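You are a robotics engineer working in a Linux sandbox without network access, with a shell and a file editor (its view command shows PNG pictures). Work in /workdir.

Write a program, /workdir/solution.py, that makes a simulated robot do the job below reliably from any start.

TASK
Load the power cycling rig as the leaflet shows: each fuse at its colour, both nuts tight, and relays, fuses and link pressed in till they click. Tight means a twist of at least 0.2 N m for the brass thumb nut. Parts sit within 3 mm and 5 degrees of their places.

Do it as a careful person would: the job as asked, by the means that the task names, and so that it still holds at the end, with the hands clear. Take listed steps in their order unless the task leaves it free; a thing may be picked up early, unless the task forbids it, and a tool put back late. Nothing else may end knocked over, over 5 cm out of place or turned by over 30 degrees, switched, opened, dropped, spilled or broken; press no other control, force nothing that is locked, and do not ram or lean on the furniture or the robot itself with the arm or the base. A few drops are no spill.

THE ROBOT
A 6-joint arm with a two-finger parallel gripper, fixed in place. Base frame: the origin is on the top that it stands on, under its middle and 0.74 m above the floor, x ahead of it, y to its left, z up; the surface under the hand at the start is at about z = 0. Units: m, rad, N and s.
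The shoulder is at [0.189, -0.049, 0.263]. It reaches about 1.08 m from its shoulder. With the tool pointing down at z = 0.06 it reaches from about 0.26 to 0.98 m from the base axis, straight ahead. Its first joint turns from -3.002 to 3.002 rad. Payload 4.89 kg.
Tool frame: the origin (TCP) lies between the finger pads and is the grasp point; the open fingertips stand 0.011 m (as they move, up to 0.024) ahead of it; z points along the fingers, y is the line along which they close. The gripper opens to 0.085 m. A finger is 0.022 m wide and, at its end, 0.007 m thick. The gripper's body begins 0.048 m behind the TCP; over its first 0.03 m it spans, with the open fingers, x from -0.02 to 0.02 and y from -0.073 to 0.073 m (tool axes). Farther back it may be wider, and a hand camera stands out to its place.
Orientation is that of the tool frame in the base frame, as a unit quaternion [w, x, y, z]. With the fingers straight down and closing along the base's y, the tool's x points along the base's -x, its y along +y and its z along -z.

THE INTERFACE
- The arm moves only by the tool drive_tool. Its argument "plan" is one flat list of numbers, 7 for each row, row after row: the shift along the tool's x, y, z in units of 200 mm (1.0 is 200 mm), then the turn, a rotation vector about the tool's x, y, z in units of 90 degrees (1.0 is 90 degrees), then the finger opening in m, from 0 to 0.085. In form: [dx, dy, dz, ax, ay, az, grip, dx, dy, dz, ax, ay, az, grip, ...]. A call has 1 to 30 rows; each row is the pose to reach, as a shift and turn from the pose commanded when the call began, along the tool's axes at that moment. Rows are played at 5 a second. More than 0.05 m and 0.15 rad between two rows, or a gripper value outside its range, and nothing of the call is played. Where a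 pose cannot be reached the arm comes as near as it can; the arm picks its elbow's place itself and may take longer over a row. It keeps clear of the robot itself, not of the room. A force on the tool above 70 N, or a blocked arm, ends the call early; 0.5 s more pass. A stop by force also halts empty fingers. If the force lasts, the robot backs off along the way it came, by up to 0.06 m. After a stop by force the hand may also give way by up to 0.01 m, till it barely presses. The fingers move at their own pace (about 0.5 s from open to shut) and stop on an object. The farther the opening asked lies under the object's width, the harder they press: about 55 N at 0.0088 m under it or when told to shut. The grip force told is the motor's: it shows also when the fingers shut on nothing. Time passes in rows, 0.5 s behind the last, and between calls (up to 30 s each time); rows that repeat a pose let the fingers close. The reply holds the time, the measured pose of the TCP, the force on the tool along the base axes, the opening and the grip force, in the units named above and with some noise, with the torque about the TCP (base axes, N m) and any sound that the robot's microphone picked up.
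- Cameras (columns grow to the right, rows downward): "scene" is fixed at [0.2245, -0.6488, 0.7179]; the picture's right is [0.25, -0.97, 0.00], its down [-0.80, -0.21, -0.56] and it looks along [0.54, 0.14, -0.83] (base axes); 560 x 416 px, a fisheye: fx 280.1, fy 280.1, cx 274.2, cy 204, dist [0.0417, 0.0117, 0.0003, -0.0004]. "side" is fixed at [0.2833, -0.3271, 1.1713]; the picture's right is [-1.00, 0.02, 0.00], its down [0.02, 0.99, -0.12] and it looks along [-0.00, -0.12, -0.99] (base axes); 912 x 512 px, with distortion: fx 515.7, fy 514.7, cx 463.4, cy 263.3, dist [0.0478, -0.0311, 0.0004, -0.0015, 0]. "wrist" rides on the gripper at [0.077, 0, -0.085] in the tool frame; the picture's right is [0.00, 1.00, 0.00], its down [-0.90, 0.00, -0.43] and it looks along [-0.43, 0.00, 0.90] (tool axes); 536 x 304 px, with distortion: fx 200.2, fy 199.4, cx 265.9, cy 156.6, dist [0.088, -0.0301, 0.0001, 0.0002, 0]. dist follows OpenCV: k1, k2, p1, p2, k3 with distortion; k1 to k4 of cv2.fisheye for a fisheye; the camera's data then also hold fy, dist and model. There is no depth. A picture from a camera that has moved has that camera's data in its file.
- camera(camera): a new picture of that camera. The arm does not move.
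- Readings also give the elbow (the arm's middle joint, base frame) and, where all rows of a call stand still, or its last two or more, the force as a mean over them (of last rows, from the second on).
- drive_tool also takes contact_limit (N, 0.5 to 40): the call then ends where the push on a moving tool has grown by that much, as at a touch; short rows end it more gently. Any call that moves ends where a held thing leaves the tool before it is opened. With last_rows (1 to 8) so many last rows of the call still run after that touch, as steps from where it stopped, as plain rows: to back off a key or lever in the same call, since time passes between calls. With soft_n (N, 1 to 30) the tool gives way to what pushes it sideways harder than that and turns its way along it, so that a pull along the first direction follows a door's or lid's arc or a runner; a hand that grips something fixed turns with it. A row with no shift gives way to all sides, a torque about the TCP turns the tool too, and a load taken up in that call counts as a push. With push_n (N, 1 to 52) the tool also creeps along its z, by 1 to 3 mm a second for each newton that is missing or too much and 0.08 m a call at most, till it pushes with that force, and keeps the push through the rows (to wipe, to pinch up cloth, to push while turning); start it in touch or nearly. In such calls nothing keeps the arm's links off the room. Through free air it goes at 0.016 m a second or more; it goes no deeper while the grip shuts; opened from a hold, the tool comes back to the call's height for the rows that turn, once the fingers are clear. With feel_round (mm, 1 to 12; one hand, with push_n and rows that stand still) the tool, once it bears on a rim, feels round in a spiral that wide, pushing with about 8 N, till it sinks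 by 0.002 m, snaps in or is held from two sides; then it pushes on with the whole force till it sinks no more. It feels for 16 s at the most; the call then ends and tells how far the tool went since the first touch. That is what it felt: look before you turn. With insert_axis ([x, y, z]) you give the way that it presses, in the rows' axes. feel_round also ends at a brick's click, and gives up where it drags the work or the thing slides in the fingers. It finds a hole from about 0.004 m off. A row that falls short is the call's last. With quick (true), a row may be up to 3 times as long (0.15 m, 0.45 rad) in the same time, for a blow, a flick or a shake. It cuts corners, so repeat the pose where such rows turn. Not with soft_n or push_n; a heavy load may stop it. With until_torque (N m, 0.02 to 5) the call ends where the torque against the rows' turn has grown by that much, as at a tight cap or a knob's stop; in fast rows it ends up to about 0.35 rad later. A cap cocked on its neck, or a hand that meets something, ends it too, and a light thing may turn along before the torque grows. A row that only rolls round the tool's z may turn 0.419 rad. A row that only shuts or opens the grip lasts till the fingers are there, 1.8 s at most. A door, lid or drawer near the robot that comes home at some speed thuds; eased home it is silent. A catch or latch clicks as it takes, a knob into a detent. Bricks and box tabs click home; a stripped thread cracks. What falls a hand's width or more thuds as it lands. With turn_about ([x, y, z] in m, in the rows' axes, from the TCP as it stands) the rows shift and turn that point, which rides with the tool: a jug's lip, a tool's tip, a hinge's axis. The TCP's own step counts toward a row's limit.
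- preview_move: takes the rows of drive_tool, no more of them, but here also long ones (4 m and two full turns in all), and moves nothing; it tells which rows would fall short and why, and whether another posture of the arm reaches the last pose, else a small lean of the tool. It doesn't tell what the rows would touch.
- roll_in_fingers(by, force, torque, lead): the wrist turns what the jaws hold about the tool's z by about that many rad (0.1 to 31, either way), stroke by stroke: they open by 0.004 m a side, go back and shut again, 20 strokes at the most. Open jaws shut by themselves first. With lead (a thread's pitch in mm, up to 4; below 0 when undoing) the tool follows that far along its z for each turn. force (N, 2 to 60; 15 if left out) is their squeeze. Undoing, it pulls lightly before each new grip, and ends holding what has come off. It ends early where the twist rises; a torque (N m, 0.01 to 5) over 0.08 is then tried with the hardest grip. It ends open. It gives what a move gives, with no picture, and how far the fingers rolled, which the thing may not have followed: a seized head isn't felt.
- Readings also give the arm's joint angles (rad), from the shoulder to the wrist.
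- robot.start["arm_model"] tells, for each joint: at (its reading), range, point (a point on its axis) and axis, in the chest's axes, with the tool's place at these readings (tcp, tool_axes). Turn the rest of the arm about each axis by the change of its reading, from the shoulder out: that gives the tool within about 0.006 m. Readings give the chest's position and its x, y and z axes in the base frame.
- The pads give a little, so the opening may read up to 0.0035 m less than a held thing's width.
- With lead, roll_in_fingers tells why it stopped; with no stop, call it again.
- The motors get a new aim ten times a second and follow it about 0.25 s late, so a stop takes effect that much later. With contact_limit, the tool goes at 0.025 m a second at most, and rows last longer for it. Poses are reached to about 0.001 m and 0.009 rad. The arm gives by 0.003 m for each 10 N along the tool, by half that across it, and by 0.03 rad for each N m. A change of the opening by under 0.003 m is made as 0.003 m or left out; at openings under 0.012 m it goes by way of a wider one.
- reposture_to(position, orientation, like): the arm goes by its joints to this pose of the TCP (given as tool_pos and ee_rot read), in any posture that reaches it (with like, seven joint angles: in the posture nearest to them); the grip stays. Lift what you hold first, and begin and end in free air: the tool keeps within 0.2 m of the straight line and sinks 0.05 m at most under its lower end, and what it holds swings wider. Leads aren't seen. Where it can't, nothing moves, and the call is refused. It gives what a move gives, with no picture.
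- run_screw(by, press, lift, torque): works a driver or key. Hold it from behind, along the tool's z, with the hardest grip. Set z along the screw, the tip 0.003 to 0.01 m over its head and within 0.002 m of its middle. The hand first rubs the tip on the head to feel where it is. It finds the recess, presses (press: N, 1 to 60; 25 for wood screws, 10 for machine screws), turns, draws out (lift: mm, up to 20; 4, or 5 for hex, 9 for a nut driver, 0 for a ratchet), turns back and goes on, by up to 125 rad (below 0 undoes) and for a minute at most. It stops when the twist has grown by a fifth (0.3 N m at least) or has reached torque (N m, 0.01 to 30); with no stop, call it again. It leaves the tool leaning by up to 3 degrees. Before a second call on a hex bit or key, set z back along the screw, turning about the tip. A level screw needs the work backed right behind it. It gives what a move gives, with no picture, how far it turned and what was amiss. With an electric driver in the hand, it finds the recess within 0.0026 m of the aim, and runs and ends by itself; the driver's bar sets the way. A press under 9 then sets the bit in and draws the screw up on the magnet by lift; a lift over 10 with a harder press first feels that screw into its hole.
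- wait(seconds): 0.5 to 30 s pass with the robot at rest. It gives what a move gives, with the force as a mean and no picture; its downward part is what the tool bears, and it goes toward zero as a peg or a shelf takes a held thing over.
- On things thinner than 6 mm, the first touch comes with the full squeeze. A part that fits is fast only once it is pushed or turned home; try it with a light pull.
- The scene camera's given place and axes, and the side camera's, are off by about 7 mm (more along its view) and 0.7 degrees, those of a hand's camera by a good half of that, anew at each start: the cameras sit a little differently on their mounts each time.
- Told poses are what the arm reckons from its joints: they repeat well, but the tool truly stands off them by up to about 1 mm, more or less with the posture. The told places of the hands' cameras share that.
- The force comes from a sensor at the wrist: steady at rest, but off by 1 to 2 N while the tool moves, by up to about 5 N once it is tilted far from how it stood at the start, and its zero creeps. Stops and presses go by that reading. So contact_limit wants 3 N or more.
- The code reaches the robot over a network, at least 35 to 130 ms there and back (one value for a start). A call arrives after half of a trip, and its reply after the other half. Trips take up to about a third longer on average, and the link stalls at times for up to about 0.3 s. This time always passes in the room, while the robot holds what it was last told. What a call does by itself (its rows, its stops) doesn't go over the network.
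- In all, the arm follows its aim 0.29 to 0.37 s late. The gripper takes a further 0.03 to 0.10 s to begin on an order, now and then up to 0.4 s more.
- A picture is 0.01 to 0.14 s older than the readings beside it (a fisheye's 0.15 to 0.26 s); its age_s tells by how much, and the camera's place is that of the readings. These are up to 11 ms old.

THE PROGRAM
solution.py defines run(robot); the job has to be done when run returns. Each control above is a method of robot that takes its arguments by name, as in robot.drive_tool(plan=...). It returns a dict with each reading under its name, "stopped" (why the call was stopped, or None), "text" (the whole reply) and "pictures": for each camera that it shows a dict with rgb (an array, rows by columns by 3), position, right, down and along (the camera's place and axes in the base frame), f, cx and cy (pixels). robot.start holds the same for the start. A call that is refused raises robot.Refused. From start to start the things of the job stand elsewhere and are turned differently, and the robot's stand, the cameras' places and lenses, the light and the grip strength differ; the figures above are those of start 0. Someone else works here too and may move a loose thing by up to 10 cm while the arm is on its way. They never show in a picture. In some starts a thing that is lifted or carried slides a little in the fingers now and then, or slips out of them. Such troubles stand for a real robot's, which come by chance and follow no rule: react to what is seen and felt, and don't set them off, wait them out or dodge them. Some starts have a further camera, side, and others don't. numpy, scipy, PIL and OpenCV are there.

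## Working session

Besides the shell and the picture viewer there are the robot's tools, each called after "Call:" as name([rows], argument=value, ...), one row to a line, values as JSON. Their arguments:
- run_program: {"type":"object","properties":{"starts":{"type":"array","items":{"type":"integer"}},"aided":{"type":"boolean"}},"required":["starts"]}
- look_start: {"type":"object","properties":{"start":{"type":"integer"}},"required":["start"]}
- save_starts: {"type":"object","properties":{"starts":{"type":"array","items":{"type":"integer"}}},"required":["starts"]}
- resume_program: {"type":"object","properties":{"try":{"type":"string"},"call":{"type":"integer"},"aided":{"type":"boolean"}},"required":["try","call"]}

Start 0 reads:
time: 0.0
tool_pos: [-0.0905, -0.7705, 0.3004]
ee_rot: [0.0, 0.0, 1.0, 0.0]
ft_force: [0.0, 0.0, 0.0]
wrist_torque: [0.0, 0.0, 0.0]
opening: 0.085
grip_force: 0.1
joint angles: [-1.936, 0.73, 0.0, 0.937, 1.667, 1.571, -1.934]
elbow: [-0.034, -0.2669, 0.58]
chest position: [0.0, 0.0, 0.263]
chest axes: [[1.0, -0.0002, 0.0], [0.0002, 1.0, 0.0], [0.0, 0.0, 1.0]]
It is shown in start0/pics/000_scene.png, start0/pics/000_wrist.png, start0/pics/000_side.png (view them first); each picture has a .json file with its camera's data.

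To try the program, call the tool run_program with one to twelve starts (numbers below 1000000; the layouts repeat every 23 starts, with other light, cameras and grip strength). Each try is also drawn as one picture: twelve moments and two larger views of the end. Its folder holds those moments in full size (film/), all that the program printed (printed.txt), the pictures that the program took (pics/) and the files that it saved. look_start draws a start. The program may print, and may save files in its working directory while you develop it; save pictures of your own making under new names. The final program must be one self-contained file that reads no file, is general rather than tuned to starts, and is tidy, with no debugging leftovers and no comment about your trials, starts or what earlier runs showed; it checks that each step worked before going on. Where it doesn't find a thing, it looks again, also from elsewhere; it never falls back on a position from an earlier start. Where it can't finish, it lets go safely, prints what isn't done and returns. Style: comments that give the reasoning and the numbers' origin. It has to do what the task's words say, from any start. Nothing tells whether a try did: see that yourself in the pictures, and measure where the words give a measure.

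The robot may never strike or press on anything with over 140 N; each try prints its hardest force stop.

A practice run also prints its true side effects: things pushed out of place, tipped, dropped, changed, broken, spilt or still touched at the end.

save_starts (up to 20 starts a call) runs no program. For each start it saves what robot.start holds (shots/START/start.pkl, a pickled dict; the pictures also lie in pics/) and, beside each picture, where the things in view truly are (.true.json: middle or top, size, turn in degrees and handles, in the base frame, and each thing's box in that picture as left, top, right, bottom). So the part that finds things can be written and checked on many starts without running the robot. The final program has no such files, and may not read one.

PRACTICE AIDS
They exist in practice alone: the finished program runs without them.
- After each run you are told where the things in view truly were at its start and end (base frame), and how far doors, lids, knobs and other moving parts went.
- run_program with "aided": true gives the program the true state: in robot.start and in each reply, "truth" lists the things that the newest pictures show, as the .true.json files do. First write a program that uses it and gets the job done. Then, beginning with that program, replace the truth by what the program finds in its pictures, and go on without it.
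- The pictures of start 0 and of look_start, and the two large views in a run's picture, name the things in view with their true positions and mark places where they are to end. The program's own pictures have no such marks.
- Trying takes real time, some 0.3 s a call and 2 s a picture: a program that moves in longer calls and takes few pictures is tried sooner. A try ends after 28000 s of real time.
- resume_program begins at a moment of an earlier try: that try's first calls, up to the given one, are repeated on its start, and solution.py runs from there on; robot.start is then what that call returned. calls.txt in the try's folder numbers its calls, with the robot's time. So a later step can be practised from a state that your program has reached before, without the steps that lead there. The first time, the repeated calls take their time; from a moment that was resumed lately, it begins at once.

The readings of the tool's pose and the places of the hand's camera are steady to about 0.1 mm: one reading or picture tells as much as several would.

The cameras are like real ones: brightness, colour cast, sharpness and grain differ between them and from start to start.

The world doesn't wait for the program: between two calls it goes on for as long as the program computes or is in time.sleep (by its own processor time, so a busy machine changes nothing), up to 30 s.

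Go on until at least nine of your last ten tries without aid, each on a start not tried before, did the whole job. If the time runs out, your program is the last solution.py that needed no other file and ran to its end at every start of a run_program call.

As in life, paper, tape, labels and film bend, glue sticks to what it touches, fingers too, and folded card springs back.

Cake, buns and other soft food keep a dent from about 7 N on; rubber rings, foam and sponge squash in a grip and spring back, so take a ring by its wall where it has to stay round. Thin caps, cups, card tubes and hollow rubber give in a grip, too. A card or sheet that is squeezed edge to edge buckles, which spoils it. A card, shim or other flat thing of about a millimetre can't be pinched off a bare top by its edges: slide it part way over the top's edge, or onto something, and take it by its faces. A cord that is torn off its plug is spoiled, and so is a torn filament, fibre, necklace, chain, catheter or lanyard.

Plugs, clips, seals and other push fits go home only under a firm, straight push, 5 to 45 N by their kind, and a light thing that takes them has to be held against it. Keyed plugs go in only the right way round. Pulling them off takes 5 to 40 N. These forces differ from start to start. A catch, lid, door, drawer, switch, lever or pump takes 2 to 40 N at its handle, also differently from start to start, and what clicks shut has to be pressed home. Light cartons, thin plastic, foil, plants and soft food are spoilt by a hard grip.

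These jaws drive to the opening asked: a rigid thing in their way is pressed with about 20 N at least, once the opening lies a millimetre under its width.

```bash
cd /workdir; ls -laR . | head -50; cat start0/pics/*.json; nproc; free -g; python3 -c "import cv2, scipy, numpy; print(cv2.__version__, scipy.__version__, numpy.__version__)"; pip list 2>/dev/null
```

```text
.:
total 16
drwxr-xr-x  4 agent agent 4096 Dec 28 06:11 .
drwxr-xr-x 22 root  root  4096 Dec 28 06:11 ..
drwxr-xr-x  2 agent agent 4096 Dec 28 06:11 pics
drwxr-xr-x  3 agent agent 4096 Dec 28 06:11 start0

./pics:
total 8
drwxr-xr-x 2 agent agent 4096 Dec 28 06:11 .
drwxr-xr-x 4 agent agent 4096 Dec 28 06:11 ..

./start0:
total 12
drwxr-xr-x 3 agent agent 4096 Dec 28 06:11 .
drwxr-xr-x 4 agent agent 4096 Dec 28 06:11 ..
drwxr-xr-x 2 agent agent 4096 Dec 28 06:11 pics

./start0/pics:
total 1124
drwxr-xr-x 2 agent agent   4096 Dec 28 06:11 .
drwxr-xr-x 3 agent agent   4096 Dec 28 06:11 ..
-rw-r--r-- 1 agent agent    275 Jan  1  1970 000_scene.json
-rw-r--r-- 1 agent agent 329380 Jan  1  1970 000_scene.png
-rw-r--r-- 1 agent agent    277 Jan  1  1970 000_side.json
-rw-r--r-- 1 agent agent 543069 Jan  1  1970 000_side.png
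-rw-r--r-- 1 agent agent    274 Jan  1  1970 000_wrist.json
-rw-r--r-- 1 agent agent 250483 Jan  1  1970 000_wrist.png
{"position": [0.2245, -0.6488, 0.7179], "right": [0.2486, -0.9686, 0.0], "down": [-0.8008, -0.2056, -0.5625], "along": [0.5449, 0.1399, -0.8268], "f": 280.1, "cx": 274.2, "cy": 204.0, "fy": 280.1, "dist": [0.0417, 0.0117, 0.0003, -0.0004], "model": "fisheye", "age_s": 0.177}{"position": [0.2833, -0.3271, 1.1713], "right": [-0.9999, 0.0163, 0.0], "down": [0.0162, 0.9924, -0.1222], "along": [-0.002, -0.1221, -0.9925], "f": 515.7, "cx": 463.4, "cy": 263.3, "fy": 514.7, "dist": [0.0478, -0.0311, 0.0004, -0.0015, 0], "model": "radial", "age_s": 0.028}{"position": [-0.1683, -0.7706, 0.3844], "right": [0.0004, 1.0, 0.0007], "down": [0.9031, -0.0007, 0.4293], "along": [0.4293, 0.0005, -0.9031], "f": 200.2, "cx": 265.9, "cy": 156.6, "fy": 199.4, "dist": [0.088, -0.0301, 0.0001, 0.0002, 0], "model": "radial", "age_s": 0.041}2
               total        used        free      shared  buff/cache   available
Mem:               3           0           3           0           0           3
Swap:              0           0           0
4.12.0 1.16.1 2.3.5
```

View /workdir/start0/pics/000_scene.png

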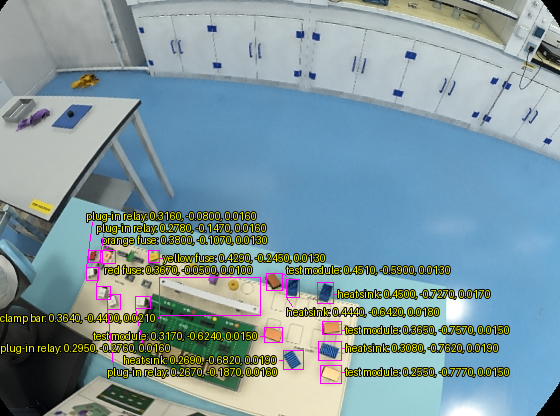

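View /workdir/start0/pics/000_wrist.png

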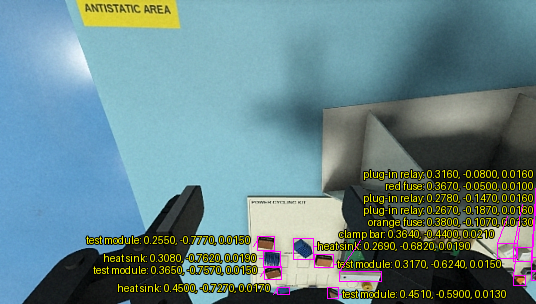

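View /workdir/start0/pics/000_side.png

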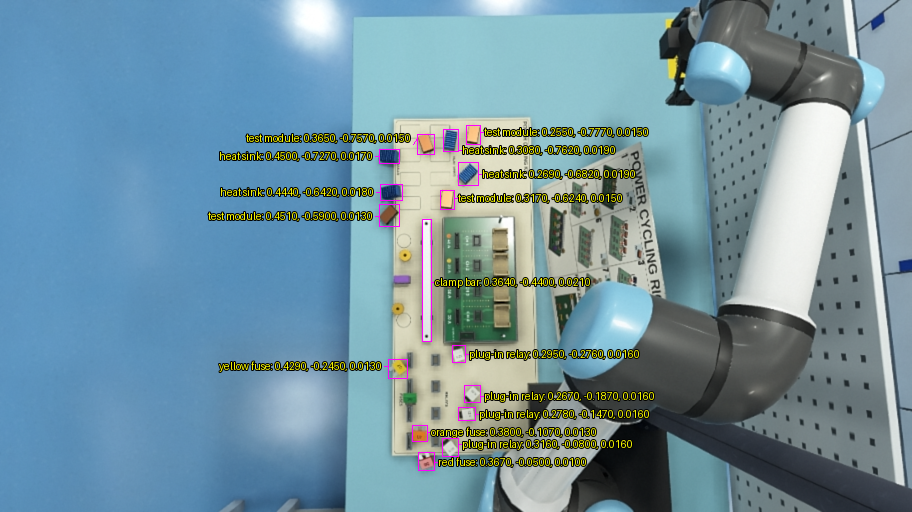

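Call:
save_starts(starts=[0,1,2,3,4,5,6,7,8,9,10,11,12,13,14,15,16,17,18,19])

```text
shots/0: start.pkl, pics/000_scene.true.json, pics/000_wrist.true.json, pics/000_side.true.json
shots/1: start.pkl, pics/000_scene.true.json, pics/000_wrist.true.json, pics/000_side.true.json
shots/2: start.pkl, pics/000_scene.true.json, pics/000_wrist.true.json, pics/000_side.true.json
shots/3: start.pkl, pics/000_scene.true.json, pics/000_wrist.true.json, pics/000_side.true.json
shots/4: start.pkl, pics/000_scene.true.json, pics/000_wrist.true.json, pics/000_side.true.json
shots/5: start.pkl, pics/000_scene.true.json, pics/000_wrist.true.json, pics/000_side.true.json
shots/6: start.pkl, pics/000_scene.true.json, pics/000_wrist.true.json, pics/000_side.true.json
shots/7: start.pkl, pics/000_scene.true.json, pics/000_wrist.true.json, pics/000_side.true.json
shots/8: start.pkl, pics/000_scene.true.json, pics/000_wrist.true.json, pics/000_side.true.json
shots/9: start.pkl, pics/000_scene.true.json, pics/000_wrist.true.json, pics/000_side.true.json
shots/10: start.pkl, pics/000_scene.true.json, pics/000_wrist.true.json, pics/000_side.true.json
shots/11: start.pkl, pics/000_scene.true.json, pics/000_wrist.true.json, pics/000_side.true.json
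shots/12: start.pkl, pics/000_scene.true.json, pics/000_wrist.true.json, pics/000_side.true.json
shots/13: start.pkl, pics/000_scene.true.json, pics/000_wrist.true.json, pics/000_side.true.json
shots/14: start.pkl, pics/000_scene.true.json, pics/000_wrist.true.json, pics/000_side.true.json
shots/15: start.pkl, pics/000_scene.true.json, pics/000_wrist.true.json, pics/000_side.true.json
shots/16: start.pkl, pics/000_scene.true.json, pics/000_wrist.true.json, pics/000_side.true.json
shots/17: start.pkl, pics/000_scene.true.json, pics/000_wrist.true.json, pics/000_side.true.json
shots/18: start.pkl, pics/000_scene.true.json, pics/000_wrist.true.json, pics/000_side.true.json
shots/19: start.pkl, pics/000_scene.true.json, pics/000_wrist.true.json, pics/000_side.true.json
```

Call:
save_starts(starts=[20,21,22])

```text
shots/20: start.pkl, pics/000_scene.true.json, pics/000_wrist.true.json, pics/000_side.true.json
shots/21: start.pkl, pics/000_scene.true.json, pics/000_wrist.true.json, pics/000_side.true.json
shots/22: start.pkl, pics/000_scene.true.json, pics/000_wrist.true.json, pics/000_side.true.json
```

```bash
cd /workdir; ls -R shots/0; cat shots/0/pics/000_side.true.json; echo; python3 -c "
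import pickle
d=pickle.load(open('shots/0/start.pkl','rb'))
for k,v in d.items():
    if k=='pictures':
        for c,p in v.items():
            print(c,{a:(b if a!='rgb' else b.shape) for a,b in p.items()})
    else: print(k,':',v)
"
```

```text
shots/0:
pics
start.pkl

shots/0/pics:
000_scene.json
000_scene.png
000_scene.true.json
000_side.json
000_side.png
000_side.true.json
000_wrist.json
000_wrist.png
000_wrist.true.json
{"time_s": 0.0, "things": [{"name": "test module", "centre": [0.255, -0.777, 0.015], "size": [0.04, 0.026, 0.014], "yaw": -100.0, "tilt": 0, "foot_top_z": [0.008, 0.022], "box": [466, 125, 480, 144]}, {"name": "heat sink", "centre": [0.269, -0.682, 0.019], "size": [0.04, 0.026, 0.022], "yaw": 45.0, "tilt": 0, "foot_top_z": [0.008, 0.03], "box": [458, 162, 478, 185]}, {"name": "test module", "centre": [0.317, -0.624, 0.015], "size": [0.04, 0.026, 0.014], "yaw": 83.0, "tilt": 0, "foot_top_z": [0.008, 0.022], "box": [440, 190, 454, 209]}, {"name": "heat sink", "centre": [0.308, -0.762, 0.019], "size": [0.04, 0.026, 0.022], "yaw": 80.0, "tilt": 0, "foot_top_z": [0.008, 0.03], "box": [443, 129, 458, 151]}, {"name": "test module", "centre": [0.451, -0.59, 0.013], "size": [0.04, 0.026, 0.014], "yaw": 46.0, "tilt": 14, "foot_top_z": [0.0, 0.025], "box": [379, 204, 399, 226]}, {"name": "heat sink", "centre": [0.45, -0.727, 0.017], "size": [0.04, 0.026, 0.022], "yaw": 171.0, "tilt": 16, "foot_top_z": [0.0, 0.033], "box": [379, 149, 399, 163]}, {"name": "test module", "centre": [0.365, -0.757, 0.015], "size": [0.04, 0.026, 0.014], "yaw": 109.0, "tilt": 0, "foot_top_z": [0.008, 0.022], "box": [417, 134, 434, 154]}, {"name": "heat sink", "centre": [0.444, -0.642, 0.018], "size": [0.04, 0.026, 0.022], "yaw": -174.0, "tilt": 22, "foot_top_z": [0.0, 0.036], "box":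 [380, 184, 402, 200]}, {"name": "clamp bar", "centre": [0.364, -0.44, 0.021], "size": [0.274, 0.018, 0.01], "yaw": 90.0, "tilt": 0, "foot_top_z": [0.016, 0.026], "box": [422, 219, 431, 341]}, {"name": "plug-in relay", "centre": [0.295, -0.276, 0.016], "size": [0.023, 0.016, 0.032], "yaw": -165.0, "tilt": 90, "foot_top_z": [0.008, 0.024], "box": [452, 345, 465, 362]}, {"name": "orange fuse", "centre": [0.38, -0.107, 0.013], "size": [0.029, 0.009, 0.032], "yaw": 176.0, "tilt": 90, "foot_top_z": [0.008, 0.017], "box": [412, 425, 427, 441]}, {"name": "plug-in relay", "centre": [0.267, -0.187, 0.016], "size": [0.023, 0.016, 0.032], "yaw": -45.0, "tilt": 90, "foot_top_z": [0.008, 0.024], "box": [464, 385, 480, 402]}, {"name": "yellow fuse", "centre": [0.429, -0.245, 0.013], "size": [0.029, 0.009, 0.032], "yaw": -54.0, "tilt": 90, "foot_top_z": [0.008, 0.017], "box": [388, 359, 407, 378]}, {"name": "plug-in relay", "centre": [0.278, -0.147, 0.016], "size": [0.023, 0.016, 0.032], "yaw": -82.0, "tilt": 90, "foot_top_z": [0.008, 0.024], "box": [458, 407, 475, 420]}, {"name": "red fuse", "centre": [0.367, -0.05, 0.01], "size": [0.029, 0.009, 0.032], "yaw": -161.0, "tilt": 102, "foot_top_z": [0.0, 0.019], "box": [418, 452, 434, 470]}, {"name": "plug-in relay", "centre": [0.316, -0.08, 0.016], "size": [0.023, 0.016, 0.032], "yaw": -141.0, "tilt": 90, "foot_top_z": [0.008, 0.024], "box": [442, 438, 458, 456]}]}
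stopped : None
text : time: 0.0
tool_pos: [-0.0905, -0.7705, 0.3004]
ee_rot: [0.0, 0.0, 1.0, 0.0]
ft_force: [0.0, 0.0, 0.0]
wrist_torque: [0.0, 0.0, 0.0]
opening: 0.085
grip_force: 0.1
joint angles: [-1.936, 0.73, 0.0, 0.937, 1.667, 1.571, -1.934]
elbow: [-0.034, -0.2669, 0.58]
chest position: [0.0, 0.0, 0.263]
chest axes: [[1.0, -0.0002, 0.0], [0.0002, 1.0, 0.0], [0.0, 0.0, 1.0]]
time : 0.0
tool_pos : [-0.0905, -0.7705, 0.3004]
ee_rot : [0.0, 0.0, 1.0, 0.0]
ft_force : [0.0, 0.0, 0.0]
wrist_torque : [0.0, 0.0, 0.0]
opening : 0.085
grip_force : 0.1
joint angles : [-1.936, 0.73, 0.0, 0.937, 1.667, 1.571, -1.934]
elbow : [-0.034, -0.2669, 0.58]
chest position : [0.0, 0.0, 0.263]
chest axes : [[1.0, -0.0002, 0.0], [0.0002, 1.0, 0.0], [0.0, 0.0, 1.0]]
scene {'position': array([ 0.2245, -0.6488,  0.7179]), 'right': array([ 0.2486, -0.9686,  0.    ]), 'down': array([-0.8008, -0.2056, -0.5625]), 'along': array([ 0.5449,  0.1399, -0.8268]), 'f': 280.1, 'cx': 274.2, 'cy': 204.0, 'fy': 280.1, 'dist': array([ 0.0417,  0.0117,  0.0003, -0.0004]), 'model': 'fisheye', 'age_s': 0.177, 'rgb': (416, 560, 3)}
wrist {'position': array([-0.1683, -0.7706,  0.3844]), 'right': array([4.e-04, 1.e+00, 7.e-04]), 'down': array([ 9.031e-01, -7.000e-04,  4.293e-01]), 'along': array([ 4.293e-01,  5.000e-04, -9.031e-01]), 'f': 200.2, 'cx': 265.9, 'cy': 156.6, 'fy': 199.4, 'dist': array([ 0.088 , -0.0301,  0.0001,  0.0002,  0.    ]), 'model': 'radial', 'age_s': 0.041, 'rgb': (304, 536, 3)}
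side {'position': array([ 0.2833, -0.3271,  1.1713]), 'right': array([-0.9999,  0.0163,  0.    ]), 'down': array([ 0.0162,  0.9924, -0.1222]), 'along': array([-0.002 , -0.1221, -0.9925]), 'f': 515.7, 'cx': 463.4, 'cy': 263.3, 'fy': 514.7, 'dist': array([ 0.0478, -0.0311,  0.0004, -0.0015,  0.    ]), 'model': 'radial', 'age_s': 0.028, 'rgb': (512, 912, 3)}
arm_model : {'at': [-1.93487, 0.72972, 0.0, 0.93672, 1.66661, 1.5708, -1.93435], 'range': [[-2.96706, 2.96706], [-1.65806, 1.95477], [0.0, 0.0], [0.03491, 2.86234], [-1.15192, 4.76475], [-2.96706, 2.96706], [-3.05433, 3.05433]], 'point': [[0.06, 0.0, 0.0], [0.189, -0.0491, 0.0], [0.189, -0.0491, 0.0], [-0.0343, -0.2673, 0.3168], [-0.1733, -0.6319, 0.2794], [-0.0546, -0.6771, 0.2794], [-0.0902, -0.7706, 0.1794]], 'axis': [[0.0, 0.0, 1.0], [0.9345, -0.356, 0.0], [0.0, 0.0, 0.0], [0.9345, -0.356, 0.0], [-0.9345, 0.356, 0.0], [0.356, 0.9345, -0.0001], [-0.0001, -0.0001, -1.0]], 'slides': [False, False, False, False, False, False, False], 'tcp': [-0.0902, -0.7706, 0.0373], 'tool_axes': [[-1.0, 0.0004, 0.0001], [0.0004, 1.0, -0.0001], [-0.0001, -0.0001, -1.0]]}
```

```bash
cd /workdir; python3 -c "
import pickle, numpy as np
np.set_printoptions(precision=3,suppress=True,linewidth=200)
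for s in range(23):
    d=pickle.load(open(f'shots/{s}/start.pkl','rb'))
    print(s,list(d['pictures']),d['tool_pos'],d['ee_rot'],[ (c,p['rgb'].shape[:2],round(p['f']),np.array(p['position'])) for c,p in d['pictures'].items()])
"
```

```text
0 ['scene', 'wrist', 'side'] [-0.0905, -0.7705, 0.3004] [0.0, 0.0, 1.0, 0.0] [('scene', (416, 560), 280, array([ 0.225, -0.649,  0.718])), ('wrist', (304, 536), 200, array([-0.168, -0.771,  0.384])), ('side', (512, 912), 516, array([ 0.283, -0.327,  1.171]))]
1 ['scene', 'wrist', 'side'] [0.4674, -0.0987, 0.2812] [0.0, 0.0, 1.0, 0.0] [('scene', (416, 560), 280, array([ 0.055, -0.647,  0.548])), ('wrist', (304, 536), 200, array([ 0.39 , -0.098,  0.365])), ('side', (512, 912), 529, array([ 0.642, -0.546,  1.089]))]
2 ['scene', 'wrist', 'side'] [0.4542, -0.3909, 0.293] [0.0, 0.0, 1.0, 0.0] [('scene', (416, 560), 280, array([ 0.058, -0.501,  0.565])), ('wrist', (304, 536), 200, array([ 0.377, -0.39 ,  0.377])), ('side', (512, 912), 490, array([ 0.492, -0.577,  1.059]))]
3 ['scene', 'wrist', 'side'] [0.0089, -0.6441, 0.3533] [0.0, 0.0, 1.0, -0.001] [('scene', (416, 560), 280, array([ 0.224, -0.647,  0.718])), ('wrist', (304, 536), 200, array([-0.068, -0.645,  0.438])), ('side', (512, 912), 622, array([ 0.82 , -0.597,  1.363]))]
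4 ['scene', 'wrist', 'side'] [-0.0223, -0.5598, 0.3197] [0.0, 0.0, 1.0, 0.0] [('scene', (416, 560), 280, array([ 0.398, -0.499,  0.72 ])), ('wrist', (304, 536), 200, array([-0.099, -0.56 ,  0.404])), ('side', (512, 912), 457, array([ 0.383, -0.285,  1.084]))]
5 ['scene', 'wrist', 'side'] [0.2542, -0.4906, 0.3428] [0.0, 0.0, 1.0, 0.0] [('scene', (416, 560), 280, array([0.403, 0.494, 0.564])), ('wrist', (304, 536), 200, array([ 0.176, -0.49 ,  0.427])), ('side', (512, 912), 512, array([ 0.752, -0.323,  1.018]))]
6 ['scene', 'wrist', 'side'] [-0.0336, -0.5595, 0.3576] [0.0, 0.0, 1.0, 0.0] [('scene', (416, 560), 280, array([ 0.224, -0.499,  0.561])), ('wrist', (304, 536), 200, array([-0.11 , -0.559,  0.442])), ('side', (512, 912), 495, array([ 0.307, -0.441,  1.107]))]
7 ['scene', 'wrist', 'side'] [0.3533, -0.2737, 0.3418] [0.0, 0.0, 1.0, 0.0] [('scene', (416, 560), 280, array([ 0.057, -0.498,  0.565])), ('wrist', (304, 536), 200, array([ 0.276, -0.273,  0.426])), ('side', (512, 912), 519, array([ 0.638, -0.305,  1.04 ]))]
8 ['scene', 'wrist', 'side'] [0.6133, -0.0483, 0.3352] [0.0, -0.001, 1.0, 0.0] [('scene', (416, 560), 280, array([0.401, 0.644, 0.562])), ('wrist', (304, 536), 200, array([ 0.536, -0.048,  0.42 ])), ('side', (512, 912), 693, array([ 0.684, -0.394,  1.413]))]
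9 ['scene', 'wrist', 'side'] [0.5404, -0.226, 0.2885] [0.0, -0.001, 1.0, 0.0] [('scene', (416, 560), 280, array([0.395, 0.646, 0.723])), ('wrist', (304, 536), 200, array([ 0.464, -0.227,  0.373])), ('side', (512, 912), 508, array([ 0.56 , -0.631,  1.044]))]
10 ['scene', 'wrist', 'side'] [0.198, -0.4233, 0.3544] [0.0, 0.0, 1.0, 0.0] [('scene', (416, 560), 280, array([ 0.057, -0.651,  0.723])), ('wrist', (304, 536), 200, array([ 0.121, -0.422,  0.438])), ('side', (512, 912), 693, array([ 0.648, -0.828,  1.359]))]
11 ['scene', 'wrist', 'side'] [0.3307, -0.3084, 0.3136] [0.0, 0.0, 1.0, 0.0] [('scene', (416, 560), 280, array([ 0.054, -0.499,  0.561])), ('wrist', (304, 536), 200, array([ 0.254, -0.309,  0.398])), ('side', (512, 912), 693, array([ 0.736, -0.751,  1.353]))]
12 ['scene', 'wrist', 'side'] [0.2285, -0.3792, 0.3272] [0.0, 0.0, 1.0, 0.0] [('scene', (416, 560), 280, array([0.406, 0.497, 0.722])), ('wrist', (304, 536), 200, array([ 0.152, -0.38 ,  0.411])), ('side', (512, 912), 591, array([ 0.686, -0.616,  1.02 ]))]
13 ['scene', 'wrist', 'side'] [0.1469, -0.4741, 0.3277] [0.0, 0.001, 1.0, 0.0] [('scene', (416, 560), 280, array([0.405, 0.496, 0.561])), ('wrist', (304, 536), 200, array([ 0.069, -0.473,  0.412])), ('side', (512, 912), 456, array([ 0.674, -0.515,  1.135]))]
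14 ['scene', 'wrist', 'side'] [-0.0196, -0.4955, 0.2802] [0.0, 0.0, 1.0, -0.001] [('scene', (416, 560), 280, array([0.226, 0.647, 0.724])), ('wrist', (304, 536), 200, array([-0.095, -0.495,  0.364])), ('side', (512, 912), 509, array([ 0.298, -0.357,  1.113]))]
15 ['scene', 'wrist', 'side'] [0.3504, -0.2562, 0.3451] [0.0, 0.0, 1.0, 0.0] [('scene', (416, 560), 280, array([ 0.397, -0.651,  0.72 ])), ('wrist', (304, 536), 200, array([ 0.273, -0.256,  0.429])), ('side', (512, 912), 628, array([ 0.659, -0.466,  1.003]))]
16 ['scene', 'wrist', 'side'] [0.4947, -0.2686, 0.2578] [0.0, 0.0, 1.0, 0.0] [('scene', (416, 560), 280, array([0.215, 0.496, 0.718])), ('wrist', (304, 536), 200, array([ 0.419, -0.269,  0.342])), ('side', (512, 912), 528, array([ 0.505, -0.563,  1.098]))]
17 ['scene', 'wrist', 'side'] [0.1873, -0.559, 0.2878] [0.0, 0.001, 1.0, 0.001] [('scene', (416, 560), 280, array([0.396, 0.643, 0.728])), ('wrist', (304, 536), 200, array([ 0.11 , -0.558,  0.372])), ('side', (512, 912), 535, array([ 0.547, -0.712,  1.033]))]
18 ['scene', 'wrist', 'side'] [0.3689, -0.3777, 0.3573] [0.0, 0.0, 1.0, 0.0] [('scene', (416, 560), 280, array([0.399, 0.645, 0.722])), ('wrist', (304, 536), 200, array([ 0.292, -0.378,  0.442])), ('side', (512, 912), 693, array([ 0.723, -0.536,  1.397]))]
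19 ['scene', 'wrist', 'side'] [0.3965, -0.3504, 0.2668] [0.0, 0.0, 1.0, 0.0] [('scene', (416, 560), 280, array([ 0.396, -0.501,  0.56 ])), ('wrist', (304, 536), 200, array([ 0.32 , -0.351,  0.351])), ('side', (512, 912), 448, array([ 0.561, -0.684,  1.045]))]
20 ['scene', 'wrist', 'side'] [0.3617, -0.3418, 0.2899] [0.0, 0.0, 1.0, 0.0] [('scene', (416, 560), 280, array([ 0.054, -0.653,  0.562])), ('wrist', (304, 536), 200, array([ 0.285, -0.343,  0.374])), ('side', (512, 912), 539, array([ 0.508, -0.57 ,  1.131]))]
21 ['scene', 'wrist', 'side'] [0.0774, -0.6341, 0.3285] [0.0, 0.0, 1.0, -0.001] [('scene', (416, 560), 280, array([ 0.403, -0.644,  0.722])), ('wrist', (304, 536), 200, array([ 0.   , -0.635,  0.413])), ('side', (512, 912), 515, array([ 0.718, -0.451,  1.02 ]))]
22 ['scene', 'wrist', 'side'] [0.6054, -0.0753, 0.2891] [0.0, 0.0, 1.0, 0.0] [('scene', (416, 560), 280, array([0.216, 0.496, 0.718])), ('wrist', (304, 536), 200, array([ 0.528, -0.075,  0.373])), ('side', (512, 912), 577, array([ 0.639, -0.58 ,  1.105]))]
```

```bash
cd /workdir; mkdir -p v; python3 -c "
import pickle, numpy as np, cv2
for cam in ['side','scene','wrist']:
  ims=[]
  for s in range(23):
    d=pickle.load(open(f'shots/{s}/start.pkl','rb'))
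    im=d['pictures'][cam]['rgb'][:,:,::-1].copy()
    cv2.putText(im,str(s),(10,40),0,1.3,(0,0,255),3)
    ims.append(im)
  ims.append(np.zeros_like(ims[0]))
  if cam=='side':
    for k in range(4):
      cv2.imwrite(f'v/{cam}{k}.png',np.vstack([np.hstack(ims[6*k+2*r:6*k+2*r+2]) for r in range(3)]))
  else:
    for k in range(2):
      cv2.imwrite(f'v/{cam}{k}.png',np.vstack([np.hstack(ims[12*k+3*r:12*k+3*r+3]) for r in range(4)]))
"
```

```text
(no output)
```

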